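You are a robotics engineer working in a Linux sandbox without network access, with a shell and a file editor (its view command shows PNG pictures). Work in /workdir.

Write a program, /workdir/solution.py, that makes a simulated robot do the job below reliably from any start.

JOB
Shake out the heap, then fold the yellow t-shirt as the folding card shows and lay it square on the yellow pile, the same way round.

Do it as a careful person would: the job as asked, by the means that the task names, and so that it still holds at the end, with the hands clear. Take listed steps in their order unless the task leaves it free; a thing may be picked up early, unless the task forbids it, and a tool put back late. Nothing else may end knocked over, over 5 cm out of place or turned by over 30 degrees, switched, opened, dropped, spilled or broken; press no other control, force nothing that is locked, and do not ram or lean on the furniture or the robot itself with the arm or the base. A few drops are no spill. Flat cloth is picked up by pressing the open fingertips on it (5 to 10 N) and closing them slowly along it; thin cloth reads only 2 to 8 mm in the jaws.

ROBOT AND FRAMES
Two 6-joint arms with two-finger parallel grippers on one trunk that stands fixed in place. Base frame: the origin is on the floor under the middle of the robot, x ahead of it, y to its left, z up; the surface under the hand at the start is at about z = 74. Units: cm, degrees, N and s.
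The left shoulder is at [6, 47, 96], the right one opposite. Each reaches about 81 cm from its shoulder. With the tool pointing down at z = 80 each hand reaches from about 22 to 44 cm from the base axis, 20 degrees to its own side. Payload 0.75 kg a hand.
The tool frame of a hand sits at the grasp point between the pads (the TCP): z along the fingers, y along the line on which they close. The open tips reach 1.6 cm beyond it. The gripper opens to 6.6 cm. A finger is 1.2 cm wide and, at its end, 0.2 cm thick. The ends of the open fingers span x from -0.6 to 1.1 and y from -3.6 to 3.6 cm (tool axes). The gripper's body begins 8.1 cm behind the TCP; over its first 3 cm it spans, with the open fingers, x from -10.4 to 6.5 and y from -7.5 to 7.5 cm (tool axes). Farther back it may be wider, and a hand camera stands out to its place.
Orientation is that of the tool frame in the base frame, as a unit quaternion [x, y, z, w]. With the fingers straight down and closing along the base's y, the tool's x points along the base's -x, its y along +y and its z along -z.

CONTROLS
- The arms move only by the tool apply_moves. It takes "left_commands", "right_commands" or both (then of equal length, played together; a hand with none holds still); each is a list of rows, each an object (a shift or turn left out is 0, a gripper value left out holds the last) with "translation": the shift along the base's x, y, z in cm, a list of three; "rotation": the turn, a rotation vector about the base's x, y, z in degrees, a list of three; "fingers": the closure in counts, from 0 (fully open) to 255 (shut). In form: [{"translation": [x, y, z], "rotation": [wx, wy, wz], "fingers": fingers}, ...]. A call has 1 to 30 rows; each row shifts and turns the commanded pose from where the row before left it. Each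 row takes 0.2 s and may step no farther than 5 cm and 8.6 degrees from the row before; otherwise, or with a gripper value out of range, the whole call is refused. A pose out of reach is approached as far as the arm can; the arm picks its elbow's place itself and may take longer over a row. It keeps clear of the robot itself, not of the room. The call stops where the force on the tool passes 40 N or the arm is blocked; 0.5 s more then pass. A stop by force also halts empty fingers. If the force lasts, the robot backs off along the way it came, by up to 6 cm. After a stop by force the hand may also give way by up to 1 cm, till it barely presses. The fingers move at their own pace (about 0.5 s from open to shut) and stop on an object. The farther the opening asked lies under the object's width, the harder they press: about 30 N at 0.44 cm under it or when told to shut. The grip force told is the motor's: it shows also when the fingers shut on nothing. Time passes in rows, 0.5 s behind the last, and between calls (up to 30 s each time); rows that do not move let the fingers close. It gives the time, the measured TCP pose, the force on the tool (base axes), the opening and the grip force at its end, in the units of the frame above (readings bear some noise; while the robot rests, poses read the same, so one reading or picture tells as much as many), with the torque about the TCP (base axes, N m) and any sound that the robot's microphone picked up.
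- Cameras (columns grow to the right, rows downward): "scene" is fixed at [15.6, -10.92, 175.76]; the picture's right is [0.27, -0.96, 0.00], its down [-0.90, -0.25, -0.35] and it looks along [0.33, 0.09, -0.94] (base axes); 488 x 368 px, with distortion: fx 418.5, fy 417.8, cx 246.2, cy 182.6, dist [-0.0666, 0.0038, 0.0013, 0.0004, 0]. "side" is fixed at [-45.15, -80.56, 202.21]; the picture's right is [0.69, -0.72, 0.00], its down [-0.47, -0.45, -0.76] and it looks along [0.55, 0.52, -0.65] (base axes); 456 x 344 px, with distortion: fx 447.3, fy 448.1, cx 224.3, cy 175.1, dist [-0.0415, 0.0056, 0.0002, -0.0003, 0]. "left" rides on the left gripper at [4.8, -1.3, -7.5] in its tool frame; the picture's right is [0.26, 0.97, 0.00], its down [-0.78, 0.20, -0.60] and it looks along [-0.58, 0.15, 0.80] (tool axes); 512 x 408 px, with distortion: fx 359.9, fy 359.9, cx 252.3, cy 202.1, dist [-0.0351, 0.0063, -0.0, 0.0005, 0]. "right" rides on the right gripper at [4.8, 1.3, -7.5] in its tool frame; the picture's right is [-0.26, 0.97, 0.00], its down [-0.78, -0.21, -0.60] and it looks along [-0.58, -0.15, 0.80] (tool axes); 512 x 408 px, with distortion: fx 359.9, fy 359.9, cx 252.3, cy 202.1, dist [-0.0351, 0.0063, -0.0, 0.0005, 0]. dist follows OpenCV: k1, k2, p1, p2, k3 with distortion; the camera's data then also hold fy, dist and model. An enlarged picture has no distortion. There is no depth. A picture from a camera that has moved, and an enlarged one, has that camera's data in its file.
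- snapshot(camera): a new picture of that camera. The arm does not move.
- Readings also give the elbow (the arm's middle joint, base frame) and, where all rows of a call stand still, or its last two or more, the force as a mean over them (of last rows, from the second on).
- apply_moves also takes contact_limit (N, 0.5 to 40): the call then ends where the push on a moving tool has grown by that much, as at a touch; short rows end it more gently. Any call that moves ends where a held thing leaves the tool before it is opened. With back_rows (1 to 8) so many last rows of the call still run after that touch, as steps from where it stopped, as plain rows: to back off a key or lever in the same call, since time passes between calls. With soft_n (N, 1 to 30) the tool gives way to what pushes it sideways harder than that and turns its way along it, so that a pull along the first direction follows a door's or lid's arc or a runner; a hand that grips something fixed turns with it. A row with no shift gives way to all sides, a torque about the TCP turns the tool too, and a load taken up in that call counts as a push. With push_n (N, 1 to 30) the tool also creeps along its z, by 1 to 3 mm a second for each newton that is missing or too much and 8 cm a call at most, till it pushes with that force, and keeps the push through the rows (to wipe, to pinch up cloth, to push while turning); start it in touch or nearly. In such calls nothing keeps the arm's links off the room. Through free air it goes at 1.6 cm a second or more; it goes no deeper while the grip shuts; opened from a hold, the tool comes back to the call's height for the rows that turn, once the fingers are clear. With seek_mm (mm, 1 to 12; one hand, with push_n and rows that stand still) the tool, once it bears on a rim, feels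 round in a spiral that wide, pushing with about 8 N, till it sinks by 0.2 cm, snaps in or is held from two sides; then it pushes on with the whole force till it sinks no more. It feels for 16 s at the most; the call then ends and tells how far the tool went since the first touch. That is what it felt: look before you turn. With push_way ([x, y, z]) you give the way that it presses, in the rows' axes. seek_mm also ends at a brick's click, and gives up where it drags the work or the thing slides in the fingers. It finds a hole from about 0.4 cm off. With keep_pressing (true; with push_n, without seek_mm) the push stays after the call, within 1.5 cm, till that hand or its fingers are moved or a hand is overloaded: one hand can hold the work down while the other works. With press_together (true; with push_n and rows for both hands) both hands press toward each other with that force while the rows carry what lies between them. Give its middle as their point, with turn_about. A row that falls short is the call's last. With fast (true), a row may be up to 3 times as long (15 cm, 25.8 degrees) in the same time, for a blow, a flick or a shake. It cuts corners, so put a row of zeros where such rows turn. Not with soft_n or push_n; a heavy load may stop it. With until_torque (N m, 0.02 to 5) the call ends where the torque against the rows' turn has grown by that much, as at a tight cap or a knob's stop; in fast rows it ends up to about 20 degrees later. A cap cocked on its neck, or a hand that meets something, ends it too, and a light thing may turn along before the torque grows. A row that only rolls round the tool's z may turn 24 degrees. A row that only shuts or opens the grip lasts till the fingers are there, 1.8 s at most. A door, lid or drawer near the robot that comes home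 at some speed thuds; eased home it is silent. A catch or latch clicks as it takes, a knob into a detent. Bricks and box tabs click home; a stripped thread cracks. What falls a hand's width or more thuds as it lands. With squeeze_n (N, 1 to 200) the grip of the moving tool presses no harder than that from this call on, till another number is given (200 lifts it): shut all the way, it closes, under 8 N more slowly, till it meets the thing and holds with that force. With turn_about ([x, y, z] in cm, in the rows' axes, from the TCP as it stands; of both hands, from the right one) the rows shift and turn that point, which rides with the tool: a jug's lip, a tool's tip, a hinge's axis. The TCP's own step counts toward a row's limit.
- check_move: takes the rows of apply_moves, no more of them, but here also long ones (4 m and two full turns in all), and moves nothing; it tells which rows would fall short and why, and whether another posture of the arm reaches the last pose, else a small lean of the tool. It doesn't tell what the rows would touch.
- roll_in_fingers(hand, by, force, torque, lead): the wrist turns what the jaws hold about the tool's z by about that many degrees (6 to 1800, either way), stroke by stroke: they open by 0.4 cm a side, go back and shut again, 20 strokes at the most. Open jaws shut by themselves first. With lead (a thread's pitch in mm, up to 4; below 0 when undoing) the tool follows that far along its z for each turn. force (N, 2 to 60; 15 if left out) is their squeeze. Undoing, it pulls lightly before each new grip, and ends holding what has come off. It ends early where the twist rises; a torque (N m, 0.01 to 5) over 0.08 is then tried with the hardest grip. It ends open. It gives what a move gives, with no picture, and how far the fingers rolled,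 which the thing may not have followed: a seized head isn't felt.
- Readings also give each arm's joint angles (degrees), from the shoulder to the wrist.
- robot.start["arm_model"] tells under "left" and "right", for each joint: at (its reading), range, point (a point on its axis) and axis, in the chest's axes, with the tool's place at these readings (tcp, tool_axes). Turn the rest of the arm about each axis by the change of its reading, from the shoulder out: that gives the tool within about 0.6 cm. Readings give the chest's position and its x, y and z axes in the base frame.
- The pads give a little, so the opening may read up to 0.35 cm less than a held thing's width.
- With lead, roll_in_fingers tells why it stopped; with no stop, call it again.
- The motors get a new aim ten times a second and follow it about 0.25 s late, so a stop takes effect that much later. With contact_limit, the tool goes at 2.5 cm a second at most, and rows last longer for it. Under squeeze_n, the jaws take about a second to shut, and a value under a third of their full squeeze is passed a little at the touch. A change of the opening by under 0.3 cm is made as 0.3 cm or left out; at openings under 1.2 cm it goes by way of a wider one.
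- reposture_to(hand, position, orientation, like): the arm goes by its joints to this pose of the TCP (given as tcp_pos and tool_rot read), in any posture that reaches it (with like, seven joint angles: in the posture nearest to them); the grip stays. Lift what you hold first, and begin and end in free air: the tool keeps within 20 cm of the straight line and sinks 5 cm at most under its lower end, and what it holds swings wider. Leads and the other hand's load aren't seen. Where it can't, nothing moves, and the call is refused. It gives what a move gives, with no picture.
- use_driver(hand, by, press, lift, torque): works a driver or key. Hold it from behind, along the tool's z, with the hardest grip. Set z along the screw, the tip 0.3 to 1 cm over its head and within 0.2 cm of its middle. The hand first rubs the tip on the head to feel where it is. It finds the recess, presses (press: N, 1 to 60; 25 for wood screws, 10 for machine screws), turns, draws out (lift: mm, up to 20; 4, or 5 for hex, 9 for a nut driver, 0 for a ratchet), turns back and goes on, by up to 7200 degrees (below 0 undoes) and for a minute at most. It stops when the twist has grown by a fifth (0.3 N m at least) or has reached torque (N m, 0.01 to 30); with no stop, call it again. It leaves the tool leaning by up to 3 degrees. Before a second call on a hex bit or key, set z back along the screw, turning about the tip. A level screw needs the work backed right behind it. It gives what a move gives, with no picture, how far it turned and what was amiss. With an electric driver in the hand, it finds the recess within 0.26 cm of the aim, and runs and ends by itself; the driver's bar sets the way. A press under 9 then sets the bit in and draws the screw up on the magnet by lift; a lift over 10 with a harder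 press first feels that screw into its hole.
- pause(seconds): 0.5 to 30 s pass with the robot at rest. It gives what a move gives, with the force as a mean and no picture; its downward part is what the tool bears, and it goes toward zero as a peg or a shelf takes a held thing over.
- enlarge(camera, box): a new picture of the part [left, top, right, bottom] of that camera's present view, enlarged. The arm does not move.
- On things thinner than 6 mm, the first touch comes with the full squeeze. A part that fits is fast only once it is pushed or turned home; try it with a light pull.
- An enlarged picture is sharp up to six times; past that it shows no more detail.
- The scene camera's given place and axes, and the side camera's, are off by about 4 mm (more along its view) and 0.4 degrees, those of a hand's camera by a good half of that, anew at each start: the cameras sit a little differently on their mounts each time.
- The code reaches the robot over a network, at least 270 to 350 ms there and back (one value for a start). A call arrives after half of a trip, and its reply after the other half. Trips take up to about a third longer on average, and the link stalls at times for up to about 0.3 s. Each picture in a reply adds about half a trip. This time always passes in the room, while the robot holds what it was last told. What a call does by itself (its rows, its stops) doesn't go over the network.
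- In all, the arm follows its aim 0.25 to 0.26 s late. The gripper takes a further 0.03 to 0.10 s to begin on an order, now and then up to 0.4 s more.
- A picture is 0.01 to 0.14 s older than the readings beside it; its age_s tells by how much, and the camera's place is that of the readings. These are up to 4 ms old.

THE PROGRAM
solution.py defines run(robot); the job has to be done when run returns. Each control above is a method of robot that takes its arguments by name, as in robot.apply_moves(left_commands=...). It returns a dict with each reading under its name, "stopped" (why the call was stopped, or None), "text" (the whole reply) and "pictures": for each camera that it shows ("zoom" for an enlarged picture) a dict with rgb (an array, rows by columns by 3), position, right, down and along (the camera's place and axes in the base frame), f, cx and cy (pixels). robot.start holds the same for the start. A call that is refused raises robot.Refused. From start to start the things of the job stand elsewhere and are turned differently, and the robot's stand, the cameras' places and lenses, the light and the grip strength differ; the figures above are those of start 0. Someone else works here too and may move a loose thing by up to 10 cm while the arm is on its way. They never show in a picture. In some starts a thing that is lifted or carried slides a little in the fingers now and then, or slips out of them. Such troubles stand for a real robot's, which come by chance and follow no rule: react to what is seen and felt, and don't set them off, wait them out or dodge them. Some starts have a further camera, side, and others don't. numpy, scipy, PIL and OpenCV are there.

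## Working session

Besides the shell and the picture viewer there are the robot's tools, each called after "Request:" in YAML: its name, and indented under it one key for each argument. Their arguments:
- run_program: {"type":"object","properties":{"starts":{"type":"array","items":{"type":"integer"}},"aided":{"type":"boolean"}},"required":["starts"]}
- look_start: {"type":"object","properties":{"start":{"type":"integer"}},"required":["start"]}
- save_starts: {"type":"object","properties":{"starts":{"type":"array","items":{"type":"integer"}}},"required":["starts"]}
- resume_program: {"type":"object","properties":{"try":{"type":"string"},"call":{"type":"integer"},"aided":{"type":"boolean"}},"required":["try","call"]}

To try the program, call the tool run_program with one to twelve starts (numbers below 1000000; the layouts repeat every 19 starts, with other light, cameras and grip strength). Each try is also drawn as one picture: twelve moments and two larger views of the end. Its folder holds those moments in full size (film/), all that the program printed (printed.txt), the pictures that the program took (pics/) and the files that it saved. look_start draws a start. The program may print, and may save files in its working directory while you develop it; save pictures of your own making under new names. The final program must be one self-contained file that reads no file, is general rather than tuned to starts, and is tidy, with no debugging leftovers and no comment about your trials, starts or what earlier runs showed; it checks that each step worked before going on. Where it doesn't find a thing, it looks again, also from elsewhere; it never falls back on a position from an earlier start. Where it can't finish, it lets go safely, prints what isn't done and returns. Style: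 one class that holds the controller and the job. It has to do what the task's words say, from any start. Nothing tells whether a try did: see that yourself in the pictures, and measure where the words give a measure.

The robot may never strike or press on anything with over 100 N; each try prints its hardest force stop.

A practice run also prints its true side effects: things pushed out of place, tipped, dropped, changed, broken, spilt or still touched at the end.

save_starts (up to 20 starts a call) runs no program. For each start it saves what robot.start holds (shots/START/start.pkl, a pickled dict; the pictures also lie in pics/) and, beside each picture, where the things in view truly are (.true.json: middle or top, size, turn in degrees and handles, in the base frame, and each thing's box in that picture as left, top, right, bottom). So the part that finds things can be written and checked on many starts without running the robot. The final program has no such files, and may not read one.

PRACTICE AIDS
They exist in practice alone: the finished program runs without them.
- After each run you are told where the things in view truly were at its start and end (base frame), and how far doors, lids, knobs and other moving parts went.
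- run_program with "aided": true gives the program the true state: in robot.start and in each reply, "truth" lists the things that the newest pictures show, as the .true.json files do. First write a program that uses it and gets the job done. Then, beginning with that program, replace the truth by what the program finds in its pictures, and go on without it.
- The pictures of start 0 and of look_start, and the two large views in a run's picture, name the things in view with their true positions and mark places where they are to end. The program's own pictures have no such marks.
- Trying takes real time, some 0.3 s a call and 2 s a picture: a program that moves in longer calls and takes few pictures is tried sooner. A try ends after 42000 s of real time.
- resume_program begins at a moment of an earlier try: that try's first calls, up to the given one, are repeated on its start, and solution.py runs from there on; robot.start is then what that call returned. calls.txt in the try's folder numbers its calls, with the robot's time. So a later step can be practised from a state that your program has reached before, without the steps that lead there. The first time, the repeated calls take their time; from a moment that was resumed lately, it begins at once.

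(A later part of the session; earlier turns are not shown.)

```bash
cd /workdir && sed -n 380,720p src/b_job.py
```

```text
            return {'left': self.carrying('left', (x, y, z)), 'right': self.carrying('right', (x, y - gap + slack, z))}

        self.move({**self.raised(['left'], 6), 'speed': 3}, both(44, 100), both(46, 124), speed=8)
        self.shake(*HANDS)
        self.move(both(min(62, self.far_limit(y - gap + 10, y + 5) - 4), 109), both(self.edge + 4, 90),
                  both(self.edge + 3, TABLE + 3, 2))
        self.let_go('right')
        self.find_shirt()

    def lying_place(self):
        """The frame in which the flat shirt fits between the things on the table, its collar to the right."""
        y = max(self.right_limit + 49.5, min(self.pile_side() - 6, 6))
        in_reach = SHOULDER['right'][0] + np.sqrt(max(72.5 ** 2 - (y - 1 - SHOULDER['right'][1]) ** 2, 0)) - 8.5
        x = max(self.edge + 13, min(40, in_reach, self.far_limit(y - 8, y + 4) - 22))
        return np.array([x, y + HEM_CORNER[1], -90.0])

    def lay_face_down(self):
        """Lay the shirt out by one side, then by the other, until it lies flat and face down."""
        self.lay_flat(self.FIRST_GAP, True)
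        for turn in range(5):
            self.find_shirt()
            if not self.lies_open():
                return False
            if turn and (self.view.purple & self.shirt).sum() < 8 * PIXELS ** 2 and self.lies_flat():
                return True
            self.let_go(*HANDS)
            self.find_shirt()
            self.take(self.far_corners, **self.LAY_PINCH)
            left, right = self.own_grips().values()
            self.lay_flat(min(norm(left - right), norm((self.where('left') - self.where('right'))[:3]) + 2) - self.SLACK)
        return False

    def own_grips(self):
        """Where on the flat shirt the hands have just taken its far side."""
        return {hand: corner + axes(self.frame[2]) @ self.held[hand] for hand, corner in zip(HANDS, (HEM_CORNER, SLEEVE_TIP))}

    def lay_flat(self, gap, shaken=False):
        """Hang the shirt by a sleeve and a hem corner, and unroll it on the table toward the robot."""
        self.frame = frame = self.lying_place()
        ends = {'left': place((-13.5, -33), frame), 'right': place((-23, 0), frame)}
        way = heading(frame[2] - 90 - self.SLANT)
        first, last = way @ place(SLEEVE_TIP, frame), way @ ends['right']
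        ahead = min(61, self.far_limit(ends['left'][1] - 14, ends['left'][1] + 2) - 3)
        twists = {'left': self.aim['left'][5] + self.UNWIND * shaken, 'right': self.aim['right'][5]}

        def stage(contact, lift=0.0, back=0.0):
            points = {}
            for hand in HANDS:
                hanging = max(way @ ends[hand] - contact, 0)
                drag = self.DRAG * min((last - contact) / 22, 1)
                points[hand] = at(ends[hand] - way * (hanging + drag - back), TABLE + 1.5 + hanging + lift)
            left, right = points['left'], points['right']
            left[0] = min(left[0], ahead)
            right += max(ROBOT_FRONT + 1.5 - right[0], 0) * np.array([1, 0, 1.5])
            left, right = (within_reach(hand, np.r_[points[hand], 0, 0, 0])[:3] for hand in HANDS)
            right[1] = left[1] - np.sqrt(max(gap ** 2 - (right - left)[0] ** 2 - (right - left)[2] ** 2, 400))
            return {hand: self.carrying(hand, point, twist=twists[hand]) for hand, point in zip(HANDS, (left, right))}

        self.move({**self.raised(HANDS, 5), 'speed': 3}, stage(first, 13, 24) if shaken else stage(first, 5), speed=7)
        if shaken:
            self.shake(*HANDS)
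        stages = [stage(contact) for contact in np.linspace(first, last, 25)]
        self.move(stage(first, 5), {'rows': 2}, {hand: [poses[hand] for poses in stages] for hand in HANDS}, speed=4)

    SLANT, DRAG, FIRST_GAP, SLACK, UNWIND = 0, 5, 32, 2.5, 0

    def far_corners(self):
        own = local(GRID[self.shirt], self.frame)
        return {'left': place(furthest(own[own[:, 1] < -15], (1, -1)), self.frame),
                'right': place(furthest(own, (1, 0.1)), self.frame)}

    def lies_open(self):
        own = local(GRID[self.shirt], self.frame)
        if len(own) < 750 * PIXELS ** 2 or own[:, 1].min() > -20:
            return False
        corners = {hand: local(corner, self.frame) for hand, corner in self.far_corners().items()}
        return norm(corners['left'] - HEM_CORNER) < 18 and norm(corners['right'] - SLEEVE_TIP) < 12

    def lies_flat(self):
        """Fit the frame to the shirt's body, and tell whether that has its proper shape."""
        for _ in range(2):
            u, v = local(self.rim, self.frame).T
            body = self.rim[(u > -12) & ((u < 15) | (v < -10))]
            self.frame, distances = register(body, traced(OUTLINE), self.frame)
        self.flatness = np.mean(distances < 1.2)
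        return self.flatness > self.FLAT

    FLAT = 0.0

    # ------------------------------------------------------------ folding

    def edge_at(self, side, low, high):
        """Where the cloth ends on one side of the frame's middle line, between two places along it."""
        own = local(GRID[self.shirt], self.frame)
        return side * np.median([(side * own[abs(own[:, 1] - v) < 0.3, 0]).max(initial=0)
                                 for v in np.linspace(low, high, 9)])

    def side_edge(self, side):
        """How far from the middle line a side of the shirt runs, at the hem and at the sleeve."""
        u, v = local(self.rim, self.frame).T
        beside = (side * u > 6) & (v > -31) & (v < 6)
        expect(np.ptp(np.r_[v[beside], -12]) > 10, 'a side of the shirt is not to be seen')
        slope, at_sleeve = siegelslopes(side * u[beside], v[beside])
        return np.array([at_sleeve - 33 * slope, at_sleeve])

    def fold_over(self, side, grips, lines, lean, height, release):
        """Fold a side in along a line that lies so far from the middle at the hem and at the sleeve.

        The hands stop short of the end, and go the rest of the way by what the camera sees.
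        """
        across = side * axes(self.frame[2])[0]
        flaps = np.array([grips[hand][0] for hand in HANDS]) - lines
        ends = {hand: place((side * (line - flap + self.LOOP + short), grips[hand][1]), self.frame)
                for hand, line, flap, short in zip(HANDS, lines, flaps, (0, 2.5))}
        self.move({hand: arc(self.aim[hand], self.carrying(hand, at(ends[hand], TABLE + z), lean * across), 0.45 * flap + 1)
                   for hand, flap, z in zip(HANDS, flaps, (min(height, 2), height))}, speed=3)
        self.find_shirt()
        further = np.clip(1.8 * (self.side_edge(side) - lines), (-1, -1), (3, 6))
        self.move({hand: self.aim[hand] - np.r_[length * across, 0, 0, 0, 0] for hand, length in zip(HANDS, further)}, speed=2)
        self.set_down(HANDS, release, -across)
        self.find_shirt()
        expect(abs(self.side_edge(side) - lines).max() < 2, 'a side did not fold along its line')

    LOOP, NEAR, FAR = 2.0, (0, 2, 'plain'), (30, 4, 'plain')
    LAY_PINCH = SIDE_PINCH = dict(closing=0, opening=2.6, margin=0.3, inset=0.9)
    HEM_PINCH = EDGE_PINCH = dict(closing=90)
    LINES = np.array([9.5, 10.3])

    def fold_near_side(self):
        grips = {'left': (13.5, -33.8), 'right': (23, -0.3)}
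        self.fold_over(-1, grips, self.LINES, *self.NEAR)

    def fold_far_side(self):
        lines = np.clip(2 * self.LINES - self.side_edge(-1), 8.5, 12)
        self.take(self.far_corners, **self.SIDE_PINCH)
        grips = {hand: local(self.where(hand), self.frame) - (1, 0) for hand in HANDS}
        self.fold_over(1, grips, lines, *self.FAR)

    def lower_corners(self):
        own = local(GRID[self.shirt], self.frame)
        return {'left': place(furthest(own, (-1, -1)), self.frame), 'right': place(furthest(own, (1, -1)), self.frame)}

    def ends(self):
        """Where the cloth ends toward its hem and toward its collar."""
        own = local(GRID[self.shirt], self.frame)
        strips = [own[abs(own[:, 0] - u) < 0.3, 1] for u in np.linspace(-7, 7, 15)]
        return np.median([v.min(initial=0) for v in strips]), np.percentile([v.max(initial=0) for v in strips], 85)

    def fold_hem(self):
        """Draw the strip by its hem to where both hands reach its collar, and fold the hem up to that."""
        (hem, collar), strip = self.ends(), local(self.rim, self.frame)
        offset = sum(self.edge_at(side, -4, 6) - self.edge_at(side, hem + 3, hem + 9) for side in (1, -1)) / 2
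        self.take(self.lower_corners, thickness=0.5, **self.HEM_PINCH)
        own = {hand: local(self.where(hand), self.frame) for hand in HANDS}
        fold = collar - self.LENGTH
        goals = {hand: (u + offset, 2 * fold - v - self.HEM_SHORT) for hand, (u, v) in own.items()}
        grips, toward_hem = {hand: self.aim[hand].copy() for hand in HANDS}, -axes(self.frame[2])[1]

        def room(hand, point, reach):
            lengths = np.arange(0, 40, 0.25)
            return lengths[norm(point + lengths[:, None] * toward_hem - SHOULDER[hand][:2]) < reach]

        needed = room('left', place(goals['left'], self.frame), 68.5).min(initial=39)
        shift = min(room('right', grips['right'][:2], 75.5).max(initial=0), max(needed - 6, 0))
        height = np.clip((needed - shift + 4.3) / 0.72, 14, 27)
        self.move({hand: grip + np.r_[0.2 * shift * toward_hem, 0.5 * height, 0, 0, 0] for hand, grip in grips.items()},
                  {hand: grip + np.r_[shift * toward_hem, height, 0, 0, 0] for hand, grip in grips.items()}, speed=3)
        self.find_shirt()
        self.follow_collar(strip[strip[:, 1] > -8], shift + 0.72 * height - 4.3, toward_hem)
        self.move(*({hand: self.carrying(hand, at(place((u, v - before), self.frame), TABLE + z), grips[hand][3:5])
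                     for hand, (u, v) in goals.items()}
                    for before, z in ((17, min(height, 17)), (9, 11), (3, 6), (0, 4))), speed=3.5)
        self.find_shirt()
        u, v = local(self.rim, self.frame).T
        seen = v[(abs(u) < 8.5) & (abs(v - fold) < 6)]
        further = np.clip(1.8 * (fold - np.median(seen)), -1, 5) if len(seen) > 10 else 2.5
        self.move({hand: self.aim[hand] - np.r_[further * toward_hem, 0, 0, 0, 0] for hand in HANDS}, speed=2)
        self.set_down(HANDS, 'plain', -toward_hem)
        self.find_shirt()
        low, high = self.ends()
        expect(abs(high - low - self.LENGTH) < 3, 'the hem did not fold to the right length')

    LENGTH, HEM_SHORT = 23.5, 5.5

    def follow_collar(self, outline, expected, way):
        """Move the frame along with the collar end, which has been drawn about so far."""
        best = -np.inf
        for guess in [self.frame + np.r_[(expected + extra) * way, 0] for extra in (0, -3, 3, -6, 6)]:
            own = local(self.rim, guess)
            points = self.rim[(own[:, 1] > -2) & (abs(own[:, 0]) < 14)]
            if len(points) > 20:
                frame, distances = register(points, outline, guess, 30)
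                score = np.exp(-(distances / 0.6) ** 2).sum()
            else:
                frame, score = guess, 0
            if score > best:
                found, best = frame, score
        self.frame = found

    # ------------------------------------------------------------ stacking

    def pusher(self, way, length, turn, overhang):
        """The hand and the poses that push the pile by a side, or None.

        overhang is how far the fingers' face may lean over the pile.
        """
        side = round(wrap(way - self.pile[2]) / 90) % 2
        lever = -130 * np.radians(turn) / length
        if abs(lever) > FOLDED_HALF[side] - 4.5:
            return None
        spots = []
        for share, gap in ((0, 3.5), (0, 0.6), (0.33, 0.6), (0.67, 0.6), (1, 0.6), (1, 3.5)):
            middle, now = after_push(self.pile, way, share * length, share * turn)[:2], way + share * turn
            spots.append(np.r_[middle - (FOLDED_HALF[1 - side] + gap) * heading(now) + lever * heading(now + 90), now])
        if heading(way)[0] < -0.7 and spots[0][0] + 4 > self.far_limit(spots[0][1] - 5, spots[0][1] + 5):
            return None
        for tilt in range(-12, overhang + 1, 4):
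            for hand, facing, lean in (('left', 180, tilt), ('right', 0, 30 - tilt)):
                turns = [wrap(now + facing - outward(hand, (x, y))) for x, y, now in spots]
                poses = [np.r_[x, y, TABLE + 1.1, lean * heading(now + facing), outward(hand, (x, y)) + turned]
                         for (x, y, now), turned in zip(spots, turns)]
                if max(np.abs(turns)) < 160 and all(arm_can(hand, p[:3], p[None, 3:5], 58.0)[0] for p in poses):
                    return hand, poses
        return None

    def slide_pile(self, shortfall, enough, overhang, keep_left_of=-np.inf):
        """Push the pile until the shortfall of its frame is small enough. Returns whether it is."""
        for _ in range(6):
            if shortfall(self.pile) <= enough:
                return True
            options = []
            for push in product(self.pile[2] + np.arange(0, 360, 90), np.arange(2, 26, 1.5), np.arange(-36, 37, 4)):
                end = after_push(self.pile, *push)
                low = end[:2] - half_spans(end)
                if low[0] > self.edge - 1.5 and low[1] > keep_left_of and shortfall(end) < shortfall(self.pile) - 0.7:
                    options.append((shortfall(end) + 0.04 * push[1] + 0.015 * abs(push[2]), push))
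            plan = next(filter(None, (self.pusher(*push, overhang) for _, push in sorted(options))), None)
            if plan is None:
                break
            hand, poses = plan
            self.move({hand: poses[0] + 14 * RISE, 'opening': FULL_OPENING, 'speed': 10}, {}, {hand: poses[0] + RISE})
            sag = (self.made_up(hand) - self.aim[hand]) * RISE
            self.move({hand: poses[0] + sag}, {hand: [pose + sag for pose in poses[1:-1]], 'speed': 1.3},
                      {hand: poses[-1] + sag})
            self.park(hand)
            self.look()
        return shortfall(self.pile) <= enough

    def stack(self):
        """Turn the folded shirt over in the air and lay it on the pile, which is drawn into reach for that."""
        def beyond_reach(pile):
            return max(norm(place((-8.5, FOLDED_HALF[1] + 2), pile) - SHOULDER['right'][:2]) - 73.5, 0)

        hands = self.STACK_HANDS
        if len(hands) == 2:
            self.pile_home = self.pile.copy()
            expect(self.slide_pile(beyond_reach, 2.5, 24, GRID[self.shirt][:, 1].max() + 1.5),
                   'the pile is out of reach of the right hand')
        fold, collar = self.ends()
        middle = sum(self.edge_at(side, fold + 2, collar - 5) for side in (1, -1)) / 2
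        self.take(self.lower_corners if len(hands) == 2 else lambda: {'left': place((middle, fold), self.frame)},
                  thickness=1.0, least_turn=-16, **self.EDGE_PINCH)
        own = {hand: local(self.where(hand), self.frame) - (middle, fold) for hand in hands}
        start, length = np.r_[place((middle, fold), self.frame), self.frame[2]], collar - fold
        grips = {hand: self.aim[hand].copy() for hand in hands}

        def holding(frame, z, lean):
            """The hands' poses when the frame lies on the fold and faces the way that the collar once did."""
            return {hand: self.carrying(hand, at(place(own[hand] * (1, 0), frame), z), -lean * heading(frame[2]),
                                        grips[hand][5] + frame[2] - start[2]) for hand in hands}

        def on_pile(along):
            return np.r_[place((0, along), self.pile), start[2] + wrap(self.pile[2] + 180 - start[2])]

        high, end = PILE_TOP + length + 4, self.STUB - length / 2
        swing_round = [holding(start + share * (on_pile(length / 2 + 2) - start), high, 20 * share)
                       for share in np.linspace(0.1, 1, 10)]
        self.move({**self.raised(hands, 3), 'speed': 1.5}, holding(start + np.r_[6 * heading(start[2]), 0], high - 8, 0),
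                  holding(start, high, 0), {hand: [poses[hand] for poses in swing_round] for hand in hands}, speed=3.5)
        self.move({hand: self.made_up(hand) for hand in hands})
        self.note('hang')
        self.move(holding(on_pile(length / 2 + 2), PILE_TOP + length, 20),
                  holding(on_pile(end + 3), PILE_TOP + 4, self.LAY_LEAN),
                  holding(on_pile(end), PILE_TOP + 2.3, self.LAY_LEAN), speed=2.5)
        self.note('down')
        self.set_down(hands, self.STACK_RELEASE, -heading(self.pile[2]))

    STUB, LAY_LEAN, STACK_HANDS, STACK_RELEASE = 0.5, 30, HANDS, 'plain'

    def note(self, tag):
        pass

    def return_pile(self):
        def out_of_place(pile):
            return norm(pile[:2] - self.pile_home[:2]) + 0.12 * abs(wrap(pile[2] - self.pile_home[2]))

        if self.pile_home is not None:
            self.look()
            if not self.slide_pile(out_of_place, 2.5, -4):
                print('The pile is not quite back in its place.')
            self.pile_home = None

    # ------------------------------------------------------------ the job

    def give_up_grip(self):
        """Lay whatever is held on the free part of the table, and take the hands away."""
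        if self.held:
            x, hands = max(38, self.edge + 12), list(self.held)
            places = {'left': -6, 'right': -24} if len(hands) == 2 else {hands[0]: -14}
            with suppress(RuntimeError):
                self.move({hand: self.aim[hand] + max(120 - self.aim[hand][2], 0) * RISE for hand in hands},
                          {hand: self.carrying(hand, (x, places[hand], 120)) for hand in hands},
                          {hand: self.carrying(hand, (x, places[hand], 92)) for hand in hands},
                          {hand: self.carrying(hand, (x, places[hand] + 14, TABLE + 2.5)) for hand in hands})
        self.let_go(*HANDS)

    def run(self):
        self.survey()
        for _ in range(3):
            try:
                self.shake_out()
                self.fold_near_side()
                self.fold_far_side()
                self.fold_hem()
                self.stack()
                self.return_pile()
                return
            except RuntimeError as trouble:
                print(f'Starting again: {trouble}.')
                self.give_up_grip()
                self.return_pile()
```

```bash
cd /workdir && cat dev/wrap.py dev/x.py dev/b.sh dev/build.sh dev/mock3.py dev/show.py; ls -t dev | head; cat dev/e8.py; cat dev/e7.py; cat dev/_e.py | head -5
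```

```text
# ================================================================ development only
import copy, os, time, pickle, traceback, functools
class TimeUp(Exception): pass
LOG = open('log.txt', 'w', buffering=1)
def say(*a): print(*a, file=LOG)
CLEAR = 'mock' in os.getcwd()
_expect = expect
def expect(condition, complaint):
    if not condition: say('!! EXPECT', complaint)
    if not (SOFT and any(w in complaint for w in SOFT)): _expect(condition, complaint)
def r1(v): return np.round(np.asarray(v, float), 1).tolist()

class Dev(ShirtFolder):
    def __init__(self, robot):
        self.t0, self.n, self.nv, self.phase, self.T, self.looks = time.time(), 0, 0, 'start', None, []
        self.states, self.memo = {}, {}
        self.cams = {c: dict({k: v for k, v in p.items() if k != 'rgb'}, shape=p['rgb'].shape) for c, p in robot.start['pictures'].items() if c in ('scene', 'side')}
        robot.start['pictures'].setdefault('scene', dict(position=[15, -11, 176]))
        super().__init__(robot)
    def call(self, control, **kw):
        if time.time() - self.t0 > WALL: raise TimeUp()
        r = super().call(control, **kw); self.n += 1
        if control not in ('snapshot', 'enlarge') and self.phase != 'calibrate':
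            n = len(kw.get('left_commands') or kw.get('right_commands') or [])
            say(f"[{self.n}] {self.phase} {n}r{' push' if 'push_n' in kw else ''} wall {time.time()-self.t0:.0f} t {r['time_s']}", r['stopped'] or '', r['text'].split('time_s')[0].strip()[:200] if not r['stopped'] else '')
            if CLEAR and len(self.held) == 2: say('      clear', round(clearance(*(bulk(h, self.reading(h)) for h in HANDS)), 1))
            for h in HANDS:
                if h + '_commands' in kw:
                    say('    ', h[0], r1(self.where(h)), 'err', r1((self.reading(h) - self.sent[h])[:3]), 'F', r[h + '_contact_force'], 'w', r[h + '_gripper_width'], 'q', np.round(r[h + '_joint angles']).astype(int).tolist())
        for t in r.get('truth') or []:
            if t['name'] == 'yellow t-shirt': self.T = t
        if r.get('truth'): self.truth = r['truth']
        self.keep()
        return r
    KEEP = ('errors', 'aim', 'sent', 'held', 'edge', 'right_limit', 'frame', 'pile', 'pile_home', 'cams', 'T', 'memo')
    def keep(self):
        self.states[self.n] = copy.deepcopy({k: getattr(self, k, None) for k in self.KEEP})
        if self.free is not None: self.states['free'] = np.packbits(self.free)
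        pickle.dump(self.states, open('states.pkl', 'wb'))
    def load(self, folder, n):
        all_ = pickle.load(open(f'/workdir/runs/{folder}/states.pkl', 'rb'))
        self.__dict__.update(all_[n]); self.n = n; self.free = np.unpackbits(all_['free']).reshape(GRID_SHAPE) > 0
        self.scene = dict(self.cams['scene'], rgb=np.zeros(self.cams['scene']['shape'], np.uint8))
    def hand_pic(self, tag, hand):
        cv2.imwrite(f'z_{tag}_{hand}.png', self.snapshot(hand)['rgb'][:, :, ::-1])
    def look(self):
        super().look()
        self.nv += 1; self.lookname = f'v{self.nv:02d}_{self.phase}'
        if self.T: say('  look', self.lookname, self.n, 'T', self.T['own_corners'], 'neck', self.T['neck'], 'open', self.T['lies_open'], 'top', self.T['top_z'], 'pile', None if self.pile is None else r1(self.pile))
        else: say('  look', self.lookname, self.n, 'pile', None if self.pile is None else r1(self.pile))
        self.looks.append(dict(name=self.lookname, call=self.n, T=self.T, truth=getattr(self, 'truth', None), rim=self.rim.astype(np.float32), frame=None if self.frame is None else self.frame.copy(), pile=self.pile, held={h: self.where(h) for h in self.held}, grips=[],
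                               pic={k: v for k, v in self.scene.items() if k != 'rgb'}))
        cv2.imwrite(self.lookname + '.png', self.scene['rgb'][:, :, ::-1])
        self.dump(); self.keep()
    def dump(self): pickle.dump(self.looks, open('looks.pkl', 'wb'))
    def lies_open(self):
        ok = super().lies_open(); keep = self.frame.copy(); self.flatness = -1
        if ok: ShirtFolder.lies_flat(self)
        self.looks[-1]['frame'] = self.frame.copy(); self.dump()
        say('  open', ok, 'area', int(self.shirt.sum() / 25), 'flat', round(self.flatness, 2), r1(self.frame), {h: r1(local(self.where(h), self.frame)) for h in self.held}); self.frame = keep
        return ok
    def lay_flat(self, gap, *a): say('  gap', round(gap, 1), {h: r1(v) for h, v in self.held.items()}); super().lay_flat(gap, *a)
    def side_edge(self, side):
        e = super().side_edge(side); say('  edge', side, r1(e), {h: r1(local(self.where(h), self.frame)) for h in self.held}); return e
    def ends(self):
        e = super().ends(); say('  ends', r1(e)); return e
    def note(self, tag):
        p = np.mean([self.where(h)[:3] for h in self.held], 0)
        self.closeup(tag, p[:2] if tag == 'hang' else self.pile, 22, p[2] - 10 if tag == 'hang' else PILE_TOP, ('scene', 'side')); say('  T', tag, self.T)
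    def follow_collar(self, *a):
        f0 = self.frame.copy(); super().follow_collar(*a); self.looks[-1]['frame'] = self.frame.copy(); say('  follow', r1(f0), r1(self.frame), 'expected', round(a[1], 1)); self.dump()
    def pinch(self, grips, opening, *a):
        say('  pinch', {h: r1(g) for h, g in grips.items()}, opening); self.looks[-1]['grips'] += [(g, opening) for g in grips.values()]; self.dump()
        super().pinch(grips, opening, *a)
    def calibrate(self):
        super().calibrate(); say('  errors', r1(np.degrees(self.errors[:10])), r1(self.errors[10:13]), r1(np.degrees(self.errors[13:])), 'edge', self.edge, 'right', self.right_limit)
    def pusher(self, *a):
        p = super().pusher(*a)
        if p: say('  push', r1(a), p[0], r1(p[1][0]))
        return p
    def closeup(self, tag, centre, half=20, z=TABLE, cams=('scene',)):
        for cam in cams:
            if cam not in self.cams: continue
            ref = self.cams[cam]
            uv = project(ref, [at(np.asarray(centre)[:2] + (i * half, j * half), z) for i, j in ((1, 0), (-1, 0), (0, 1), (0, -1))]); H, W = ref['shape'][:2]
            lo = np.clip(uv.min(0), 0, [W - 8, H - 8]); hi = np.clip(uv.max(0), lo + 8, [W, H])
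            p = self.call('enlarge', camera=cam, box=[int(lo[0]), int(lo[1]), int(hi[0]), int(hi[1])])['pictures']['zoom']
            cv2.imwrite(f'z_{tag}_{cam}.png', p['rgb'][:, :, ::-1]); pickle.dump({k: v for k, v in p.items() if k != 'rgb'}, open(f'z_{tag}_{cam}.pkl', 'wb'))

def phase(name):
    inner = getattr(Dev, name)
    @functools.wraps(inner)
    def wrapped(self, *a, **k):
        outer, self.phase = self.phase, name
        say('==', name, 'call', self.n, 'wall', round(time.time() - self.t0), 't', self.state['time_s'])
        try:
            result = inner(self, *a, **k)
            if name in AFTER: AFTER[name](self)
            return result
        finally: self.phase = outer
    setattr(Dev, name, wrapped)
SAVE = ('lay_flat', 'fold_near_side', 'fold_far_side', 'fold_hem', 'stack', 'return_pile')
def shirt_closeup(tag): return lambda s: s.closeup(f'{tag}{s.n}', GRID[s.shirt].mean(0), 27, cams=('scene', 'side'))
AFTER = {'fold_near_side': shirt_closeup('near'), 'fold_far_side': shirt_closeup('far'), 'fold_hem': shirt_closeup('hem'),
         'stack': lambda s: (s.closeup(f'stack{s.n}', s.pile, 20, PILE_TOP, ('scene', 'side')), say('  T', s.T))}
for _n in ('survey', 'calibrate', 'take_loose_corner', 'hang_and_trail', 'hang_and_drape', 'lay_flat', 'lay_face_down', 'fold_near_side', 'fold_far_side', 'fold_hem', 'stack', 'slide_pile', 'return_pile', 'give_up_grip'):
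    phase(_n)

def run(robot):
    start = int(os.getcwd().split('start')[-1]) if 'start' in os.getcwd() else 0
    d = Dev(robot); var = variant(start); d.__dict__.update(var); say('variant', var)
    try: main(d)
    except TimeUp: say('!! TIME UP')
    except RuntimeError as e: say('!! FAILED', e)
    except Exception: say('!! ' + traceback.format_exc())
    say('== end', 'call', d.n, 'wall', round(time.time() - d.t0), 't', d.state['time_s'])

WALL = 3000
SOFT = ('did not fold',)
def variant(start): return {}
def end_at(d, u, way):
    own = local(GRID[d.shirt], d.frame); return way * (way * own[abs(own[:, 0] - u) < 0.5, 1]).max()
def grab(d, options, opening=5.0, force=7, thickness=0.3):
    grips = d.choose(options); d.pinch(grips, opening, force, thickness)
    for h in grips: d.held[h] = np.zeros(2)
    say('  widths', [d.state[h + '_gripper_width'] for h in grips]); return grips
def unroll(d, ends, length, gap, drag=3, ahead=61):
    def stage(hanging, lift=0):
        pts = {h: at(ends[h] + (hanging + drag * min(hanging / 22, 1), 0), TABLE + 1.8 + hanging + lift) for h in HANDS}
        pts['left'][0] = min(pts['left'][0], ahead)
        left, right = (within_reach(h, np.r_[pts[h], 0, 0, 0])[:3] for h in HANDS)
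        right[1] = left[1] - np.sqrt(gap ** 2 - (right - left)[0] ** 2 - (right - left)[2] ** 2)
        return {h: d.carrying(h, p) for h, p in zip(HANDS, (left, right))}
    d.move({**d.raised(HANDS, 5), 'speed': 3}, stage(length, 4), {}, speed=6)
    d.closeup('hang', np.mean([d.aim[h][:2] for h in HANDS], 0), 30, TABLE + 22, ('scene', 'side'))
    stages = [stage(s) for s in np.linspace(length, 0, 25)]
    d.move({h: [p[h] for p in stages] for h in HANDS}, speed=4)
def shot(d, tag, half=29):
    d.find_shirt(); d.closeup(tag, GRID[d.shirt].mean(0), half, TABLE, ('scene', 'side'))
#!/bin/bash
cd /workdir && cat dev/x.py dev/$1s.py > dev/_e.py && dev/build.sh _e && python dev/mock3.py $2 $3 && grep -vE '^\[|^     |^  look' tmp/mock/start${2##*start}/log.txt | cut -c1-170
#!/bin/bash
cd /workdir && cat src/a_base.py src/b_job.py dev/wrap.py dev/$1.py > solution.py && python -m py_compile solution.py && echo built $1
"""Dry run of a resumed step: python dev/mock3.py FOLDER PICTURE"""
import sys,os,pickle,numpy as np,cv2
sys.path.insert(0,'/workdir/dev'); from mock import Mock
folder,name=sys.argv[1:3]; k=int(folder.split('start')[-1]); d=f'/workdir/tmp/mock/start{k}'; os.makedirs(d,exist_ok=True); os.chdir(d)
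sys.path.insert(0,'/workdir'); import solution as S
L=[l for l in pickle.load(open(f'/workdir/runs/{folder}/looks.pkl','rb')) if l['name'].startswith(name)][0]
base=dict(L['pic'],rgb=cv2.imread(f"/workdir/runs/{folder}/{L['name']}.png")[:,:,::-1].copy())
class M(Mock):
    def __init__(s,k): super().__init__(k); s.r['text']=''; s.r['stopped']=None
    def snapshot(s,camera): return {'pictures':{camera:base if camera=='scene' else s.start['pictures'][camera]},'stopped':None,'text':''}
S.run(M(k))
"""python dev/show.py [folder] : log digest and montage of the closeups -> tmp/a.png"""
import sys,glob,os,re,cv2; sys.path.insert(0,'/workdir/dev'); from mont import montage
d=sorted(glob.glob('/workdir/runs/*'))[-1] if len(sys.argv)<2 or sys.argv[1]=='-' else '/workdir/runs/'+sys.argv[1]
pat=sys.argv[2] if len(sys.argv)>2 else ''; S=int(os.environ.get('S',480)); print(d)
for l in open(d+'/log.txt'):
    l=l.rstrip()
    if re.match(r'\s+[lr] \[',l): print('   ',l.strip().split(' q ')[0]) if os.environ.get('V') else None
    elif l.startswith('['): print(l[:200]) if os.environ.get('V') else None
    else: print(l[:260])
fs=[f for f in sorted(glob.glob(d+'/z_*.png'),key=os.path.getmtime) if re.search(pat,f)]
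ims=[]
for f in fs:
    im=cv2.imread(f); k=S/max(im.shape[:2]); ims.append(cv2.resize(im,None,fx=k,fy=k,interpolation=cv2.INTER_AREA))
cv2.imwrite('/workdir/tmp/a.png',montage(ims,int(os.environ.get('COLS',min(len(ims),4))),[os.path.basename(f)[2:-4] for f in fs]))
show.py
_e.py
b.sh
e2s.py
x.py
e1.py
mock3.py
wrap.py
b_job_v2.py
pinches.py
def run(robot):
    s=Ctl(robot); s.park()
    Z=88
    def probe(name,L,R):
        L=np.array(L,float); R=np.array(R,float); u=np.r_[unit(R[:2]-L[:2]),0,0,0,0]
        def hp(h,q):
            q=q.copy(); return q
        s.move({'left':L-5*u+[0,0,8,0,0,0],'right':R+5*u+[0,0,8,0,0,0],'open':3},{'left':L-4*u,'right':R+4*u},speed=10,tag=name+' far')
        keep={h:(s.aim[h].copy(),s.cmd[h].copy()) for h in HANDS}
        rows=s.rows({'left':L+4*u,'right':R-4*u,'rows':16},HANDS,4)
        for h in HANDS: s.aim[h],s.cmd[h]=keep[h]
        r=robot.check_move(left_commands=rows['left'],right_commands=rows['right'])
        s.say('CHECK',name,'gap0',norm(R[:2]-L[:2])+8,r['text'][:600])
        s.move({'left':L,'right':R},speed=2,tag=name+' near')
        s.say('   gap',norm(s.tip('left')-s.tip('right')).round(1)); s.snap()
        s.move({'left':L-5*u,'right':R+5*u},speed=3)
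    def P(x,y,tw,lean,z=Z): return np.r_[x,y,z,lean*heading(tw),tw]
    probe('A1',P(30,4,-90,0),P(47,4,90,35))
    probe('A2',P(30,4,0,25),P(47,4,90,35))
    probe('A3',P(30,4,0,0),P(47,4,90,35))
    probe('A4',P(30,4,-45,25),P(47,4,45,30))
    probe('A5',P(30,4,0,35),P(47,4,20,35))
    probe('B1',P(30,-20,-72,45),P(47,-20,90,20))
    probe('B2',P(30,-20,-20,20),P(47,-20,45,20))
    probe('E1',P(31,28,-90,20),P(31,11,20,20))
    probe('E2',P(31,28,-70,0),P(31,11,0,0))
    probe('E3',P(31,28,-150,0),P(31,11,0,0))
    probe('E4',P(52,28,-90,0,102),P(52,11,0,0,102))
    s.park()
    G={'left':s.grip_pose('left',np.array([58,8.])),'right':s.grip_pose('right',np.array([45,-32.]))}
    s.mode=1; s.pinch(G); s.say(s.r['text']); s.release(*HANDS); s.park()
def run(robot):
    s=Ctl(robot); s.park(); s.snap(); rng=np.random.default_rng(5); out=[]
    cam=np.array(s.scene['position']); H,W=s.scene['rgb'].shape[:2]
    T={t['name']:t for t in robot.start['truth'][::-1]}
    def rec(h,kind,pic):
        out.append(dict(h=h,kind=kind,tip=s.tip(h),quat=s.r[h+'_tool_rot'],q=s.r[h+'_joint angles'],pic=pic,cmd=s.cmd[h].copy(),F=s.r[h+'_contact_force']))
    for h in HANDS:
        n=0
        while n<30:
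            p=np.array([rng.uniform(34,52),rng.uniform(-18,35) if h=='left' else rng.uniform(-35,12),rng.uniform(88,93)])
            tilt=heading(rng.uniform(-180,180))*rng.uniform(15,55); tw=s.radial(h,p)+rng.uniform(-50,50)
            if not arm_can(h,p,tilt[None])[0]: continue
            q=np.r_[p,tilt,tw]; v=orientation(q).inv().apply(unit(cam-p))
            uv=project(s.scene,p)
            if not(20<uv[0]<W-20 and 20<uv[1]<H-20): continue
            if v[2]<-np.cos(np.radians(42)) or abs(v[1])<.45: continue
            s.move({h:q,'open':0},{'rows':1},speed=10); rec(h,'tip',s.zoom_at(s.tip(h),6)); n+=1
            if n%10==0:
                for d in([0,4,0,0,0,0],[0,-4,0,0,0,0],[4,0,0,0,0,0],[-4,0,0,0,0,0],[0,0,4,0,0,0],[0,0,-3,0,0,0],[0,0,0,0,0,20],[0,0,0,0,0,-20]):
                    s.move({h:q+d},{'rows':1},{h:q},{'rows':1}); rec(h,'back',s.zoom_at(s.tip(h),6))
        things=[T['folded yellow t-shirt']] if h=='left' else [t for k,t in T.items() if 'box' in k][:1]
        for t in things:
            c=np.array(t['centre'])
            s.move({h:s.pose(h,z=95,tilt=0)},speed=10)
            for dz,dt in((12,0),(7,0),(7,45),(7,-45),(3.5,0)):
                s.move({h:s.pose(h,at(c,c[2]+dz+1),tilt=0,twist=s.radial(h,c)+dt),'open':4},{'rows':1}); rec(h,'hand',s.snap(h))
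        s.park(h)
    zs=[s.zoom_at(T['folded yellow t-shirt']['centre'],18)]
    pickle.dump((out,zs,robot.start['truth'],robot.start['arm_model']),open('cal.pkl','wb'))

WALL = 3000
SOFT = ('did not fold',)
def variant(start): return {}
def end_at(d, u, way):
```

```bash
cd /workdir && cat dev/e2s.py; echo ----; cat dev/e1.py; echo ----; ls runs | tail -20; ls runs/018_start3; tail -5 runs/018_start3/calls.txt; V=1 S=600 COLS=3 python dev/show.py 018_start3; cat dev/v2.py dev/mock2.py dev/mock.py
```

```text
def main(d):
    d.load('013_start3', 88)
    for h in HANDS: d.resync(h)
    d.find_shirt(); d.lies_flat(); say('  frame', d.frame, d.flatness)
    u = 10.8
    own = {'left': (u, end_at(d, u, -1) + 1.5), 'right': (u, end_at(d, u, 1) - 1.5)}; say('  own', own)
    grab(d, {'left': d.aimed_pinches('left', place(own['left'], d.frame), d.frame[2] + 180, 3),
             'right': d.aimed_pinches('right', place(own['right'], d.frame), d.frame[2] + 10, 3)})
    gap = norm((d.where('left') - d.where('right'))[:3]) - 0.5; say('  gap', gap)
    d.frame = np.array([d.edge + 13, -29.0, -90.0])
    unroll(d, {h: place((-9.5, own[h][1]), d.frame) for h in HANDS}, 37, gap)
    shot(d, 'down')
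    d.held.clear(); d.press(HANDS, 3, 4.5, 0.5); d.let_go(*HANDS)
    shot(d, 'free')
----

WALL = 2500
SOFT = ('did not fold', 'slipped')
def variant(start): return {}
def hem_at(d, u):
    own = local(GRID[d.shirt], d.frame); return own[abs(own[:, 0] - u) < 0.5, 1].min()
def trial(d, tag, spot, outer, tilt, opening, force):
    grips = d.choose({'left': d.aimed_pinches('left', spot, outer, tilt)})
    d.pinch(grips, opening, force, 0.3)
    d.move(d.raised(grips, 7), speed=3)
    d.closeup(tag, spot, 9, TABLE + 4, ('side',)); d.hand_pic(tag, 'left')
    say('  widths', tag, [d.state[h + '_gripper_width'] for h in grips])
    d.move({h: g + np.r_[0, 2.5, 1.2, 0, 0, 0] for h, g in grips.items()}); d.let_go(*grips); d.find_shirt()
def main(d):
    d.load('013_start3', 88)
    for h in HANDS: d.resync(h)
    d.find_shirt(); d.lies_flat(); say('  frame', d.frame, d.flatness)
    for tag, u, inset, tilt, opening, force in (('t1', 10, 1.8, 0, 5, 7), ('t2', -8, 1.8, 8, 5, 7), ('t3', 1, 2.6, 0, 4, 14)):
        trial(d, tag, place((u, hem_at(d, u) + inset), d.frame), d.frame[2] + 180, tilt, opening, force)
    corner = furthest(GRID[d.shirt], (-1, 1))
    trial(d, 't4', corner + 2 * heading(-45), 45, 0, 6, 7)
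    d.closeup('end', (42, 0), 22, TABLE, ('side',))
----
012_start5
012_start8
012_start9
013_start0
013_start1
013_start11
013_start15
013_start17
013_start2
013_start26
013_start3
013_start5
013_start6
013_start8
013_start9
014_start3
015_start9
016_start3
017_start3
018_start3
calls.txt
film
film.png
log.txt
looks.pkl
pics
printed.txt
solution.py
states.pkl
v01_start.png
v02_start.png
v03_start.png
z_down_scene.pkl
z_down_scene.png
z_down_side.pkl
z_down_side.png
z_free_scene.pkl
z_free_scene.png
z_free_side.pkl
z_free_side.png
z_hang_scene.pkl
z_hang_scene.png
z_hang_side.pkl
z_hang_side.png
100 199.5 s apply_moves
101 202.0 s apply_moves
102 202.3 s snapshot
103 203.0 s enlarge
104 203.4 s enlarge
/workdir/runs/018_start3
variant {}
  look v01_start 89 T [[61.6, 5.6, 74.2], [27.8, 5.8, 74.6], [22.0, -27.8, 66.9], [68.8, -31.0, 74.1]] neck [41.9, -40.1, 74.2] open 0.93 top 76.0 pile [39.6, 22.9, 1.0]
  frame [ 42.74377969 -28.46827941 -93.07465294] 0.9548872180451128
  own {'left': (10.8, np.float64(-33.618959541365435)), 'right': (10.8, np.float64(7.8887651135935055))}
  pinch {'left': [55.3, 4.5, 74.0, 27.7, -4.8, -3.7], 'right': [53.1, -36.9, 74.0, -0.4, 3.0, 7.1]} 5.0
[90] start 10r wall 3 t 178.7
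    l [55.4, 5.7, 76.1, 29.5, -4.9, -3.3] err [0.1, 1.2, -0.0] F [1.3, -1.3, 0.2] w 4.96
    r [52.9, -37.7, 76.7, -0.0, 2.6, 6.0] err [-0.1, -0.7, 0.6] F [1.6, 0.7, 0.2] w 4.96
[91] start 5r push wall 54 t 185.3
    l [55.5, 4.2, 74.5, 32.2, -7.2, -4.0] err [0.3, 0.7, -0.7] F [-3.0, 5.1, 8.0] w 0.27
    r [52.9, -36.8, 74.1, -0.0, 2.7, 6.4] err [-0.2, -0.5, -0.4] F [-2.9, -1.0, 7.9] w 0.34
  widths [0.27, 0.34]
  gap 40.61658092680636
[92] start 10r wall 79 t 188.2
    l [61.0, 4.4, 114.0, 53.9, -40.8, -3.5] err [0.1, -0.3, -2.8] F [3.0, -3.7, -1.1] w 0.24
    r [67.8, -35.2, 114.4, 49.1, 9.6, 7.0] err [0.3, 0.4, -2.4] F [2.5, 2.6, 0.7] w 0.34
[95] start 17r wall 127 t 193.4
    l [27.5, 5.6, 75.1, 0.4, 1.2, -3.9] err [0.0, 1.0, -0.7] F [2.2, -4.2, -0.6] w 0.24
    r [27.9, -36.6, 76.4, 1.1, -0.1, 6.7] err [0.4, -0.5, 0.6] F [0.6, 1.7, 1.0] w 0.34
  look v02_start 96 T [[32.6, 6.2, 74.8], [50.3, 6.8, 74.5], [61.1, -29.6, 74.1], [40.9, -33.4, 74.7]] neck [35.6, -40.2, 74.2] open 0.7 top 78.4 pile [39.6, 22.9, 1.0]
[99] start 5r push wall 182 t 197.1
    l [27.6, 5.0, 75.1, 0.6, 0.9, -3.7] err [0.2, 1.3, -0.9] F [-0.2, 1.7, 0.3] w 4.56
    r [27.2, -36.3, 74.8, 0.5, -0.5, 6.5] err [0.1, -0.6, 0.1] F [1.6, 0.0, -1.0] w 4.52
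[100] start 6r wall 205 t 199.5
    l [27.5, 5.3, 80.9, -0.1, 2.3, -3.1] err [0.1, 1.6, -0.5] F [-0.6, 1.0, -0.9] w 3.54
    r [26.5, -36.5, 81.3, -0.4, -0.6, 6.5] err [-0.6, -0.9, 0.1] F [-1.1, -0.3, -1.9] w 3.33
[101] start 7r wall 208 t 202.0
    l [19.7, 62.8, 105.1, -0.1, 0.0, 46.7] err [-0.2, 0.9, 1.1] F [-1.1, -1.0, -0.7] w 3.54
    r [20.1, -66.2, 104.2, -0.2, -0.0, -54.1] err [0.2, -0.2, 0.2] F [-0.9, 1.2, -1.1] w 3.33
  look v03_start 102 T [[33.0, 5.5, 74.7], [50.1, 6.8, 74.5], [61.0, -29.7, 74.1], [40.7, -33.2, 74.7]] neck [35.6, -40.1, 74.3] open 0.71 top 77.3 pile [39.6, 22.9, 1.0]
== end call 104 wall 211 t 202.0

WALL = 6300
SOFT = ('did not fold',)
STARTS = [0, 1, 2, 3, 5, 6, 8, 9, 11, 15, 17, 26]
def variant(start):
    i = STARTS.index(start) if start in STARTS else 0
    edge = dict(closing=0, opening=2.6, margin=0.3, inset=0.9)
    over = dict(closing=0, opening=3.0, margin=-0.4, inset=0.9)
    return dict(UNWIND=[-135, -90, 90][i % 3], SLANT=[0, 6][i % 2], DRAG=[3, 7][i // 6], SLACK=[1.5, 3, 4.5][i // 2 % 3],
                NEAR=[(0, 2, 'plain'), (0, 1.8, 'spread')][i // 3 % 2],
                FAR=[(30, 4.5, 'plain'), (30, 2.2, 'wipe'), (30, 2.5, 'plain')][i % 3],
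                LAY_PINCH=edge, SIDE_PINCH=[edge, over][i // 3 % 2],
                HEM_PINCH=[dict(closing=90), dict(closing=90, opening=2.8, margin=0.4, inset=1.0)][i % 2],
                STACK_HANDS=('left',) if i % 4 == 1 else HANDS, STACK_RELEASE=['plain', 'spread'][i // 4 % 2],
                EDGE_PINCH=dict(closing=90, opening=4.0, margin=0.0) if i % 4 in (1, 2) else dict(closing=90))
def main(d):
    for attempt in range(3):
        try:
            if not attempt: d.survey()
            d.shake_out(); d.fold_near_side(); d.fold_far_side(); d.fold_hem(); d.stack(); d.return_pile()
            break
        except RuntimeError as e:
            say('!! AGAIN', e)
            if time.time() - d.t0 > 3000: return d.look()
            d.give_up_grip()
    d.closeup('end', d.pile, 20, PILE_TOP, ('scene', 'side')); say('  T', d.T)
"""Dry run with drawn cloth: catches plain errors in the motion code."""
import sys,os,pickle,numpy as np,cv2
sys.path.insert(0,'/workdir/dev'); from mock import Mock; from geo import load_pic
k=int(sys.argv[1]); d=f'/workdir/tmp/mock/start{k}'; os.makedirs(d,exist_ok=True); os.chdir(d)
sys.path.insert(0,'/workdir'); import solution as S
class M(Mock):
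    def __init__(s,k):
        super().__init__(k); s.base=load_pic(f'/workdir/runs/008_start{k}/pics/002_scene.png'); s.r['text']=''; s.r['stopped']=None
    def snapshot(s,camera): return {'pictures':{camera:s.base if camera=='scene' else s.start['pictures'][camera]},'stopped':None,'text':''}
m=M(k)
def fill(poly):
    im=np.zeros(S.GRID_SHAPE,np.uint8); cv2.fillPoly(im,[S.to_cell(poly).round().astype(np.int32)],1); return im>0
look0=S.ShirtFolder.look; st={'far':0,'hem':0}
def look(f):
    keep=f.pile; look0(f); ph=f.phase; poly=None
    if keep is not None: f.pile=keep
    if ph=='hang_and_trail':
        r=f.where('right')[:2]; poly=r+np.array([(5,0),(8,30),(0,48),(-8,30),(-5,0)])
    elif ph=='hang_and_drape':
        l=f.where('left')[:2]; poly=l+np.array([(0,0),(30,-14),(8,-48),(0,-48)])
    elif ph=='lay_face_down': poly=S.place(S.OUTLINE,f.frame); f.view.purple[:]=False
    elif ph=='fold_near_side': poly=S.place(np.maximum(S.OUTLINE,(-10.1,-99)),f.frame)
    elif ph=='fold_far_side': poly=S.place(np.clip(S.OUTLINE,(-10.1,-99),(10.1,99)),f.frame)
    elif ph=='fold_hem':
        if f.held and f.aim['left'][2]>84: poly=S.place(np.clip(S.OUTLINE,(-10.1,-20),(10.1,99))-(0,18),f.frame)
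        else: poly=S.place(np.clip(S.OUTLINE,(-10.1,-12),(10.1,99)),f.frame)
    elif ph=='slide_pile' and getattr(f,'lastpush',None): f.pile=S.after_push(f.pile,*f.lastpush); f.lastpush=None; f.shirt,f.rim=st['shirt']
    if poly is not None: f.shirt=fill(poly); f.rim=S.GRID[S.border(f.shirt)]; st['shirt']=f.shirt,f.rim
S.ShirtFolder.look=look
p0=S.ShirtFolder.pusher
def pusher(f,*a):
    p=p0(f,*a)
    if p: f.lastpush=a[:3]
    return p
S.ShirtFolder.pusher=pusher
S.run(m)
"""Kinematics-free stand-in for the robot, to catch plain errors before a real run."""
import pickle,sys,os,json,numpy as np,copy
from scipy.spatial.transform import Rotation as Rot
class Mock:
    class Refused(Exception): pass
    def __init__(s,start):
        s.start=pickle.load(open(f'/workdir/shots/{start}/start.pkl','rb'))
        s.start['truth']=json.load(open(f'/workdir/shots/{start}/pics/000_scene.true.json'))['things']
        s.r={k:copy.deepcopy(v) for k,v in s.start.items() if k!='pictures'}; s.r['pictures']={}
    def apply_moves(s,left_commands=None,right_commands=None,fast=False,**kw):
        if left_commands and right_commands: assert len(left_commands)==len(right_commands)
        s.r=dict(s.r)
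        for h,rows in(('left',left_commands),('right',right_commands)):
            if not rows: continue
            assert 1<=len(rows)<=30
            for row in rows:
                t=np.array(row.get('translation',[0,0,0])); w=np.array(row.get('rotation',[0,0,0]))
                assert np.linalg.norm(t)<=(15 if fast else 5) and np.linalg.norm(w)<=(25.8 if fast else 8.6),row
                s.r[h+'_tcp_pos']=np.round(s.r[h+'_tcp_pos']+t,3).tolist()
                s.r[h+'_tool_rot']=(Rot.from_rotvec(w,degrees=True)*Rot.from_quat(s.r[h+'_tool_rot'])).as_quat().tolist()
                if 'fingers' in row: assert 0<=row['fingers']<=255; s.r[h+'_gripper_width']=max(.3,6.6*(1-row['fingers']/255))
        s.r['time_s']=round(s.r['time_s']+.2*len(left_commands or right_commands)+.9,1)
        return s.r
    def snapshot(s,camera): return {'pictures':{camera:s.start['pictures'][camera]},'stopped':None,'text':''}
    def enlarge(s,camera,box): return {'pictures':{'zoom':s.start['pictures'][camera]},'stopped':None,'text':''}
    def pause(s,seconds): return s.r
if __name__=='__main__':
    d='/workdir/tmp/mock/start'+sys.argv[1]; os.makedirs(d,exist_ok=True); os.chdir(d)
    sys.path.insert(0,'/workdir'); import solution
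    solution.run(Mock(int(sys.argv[1])))
```

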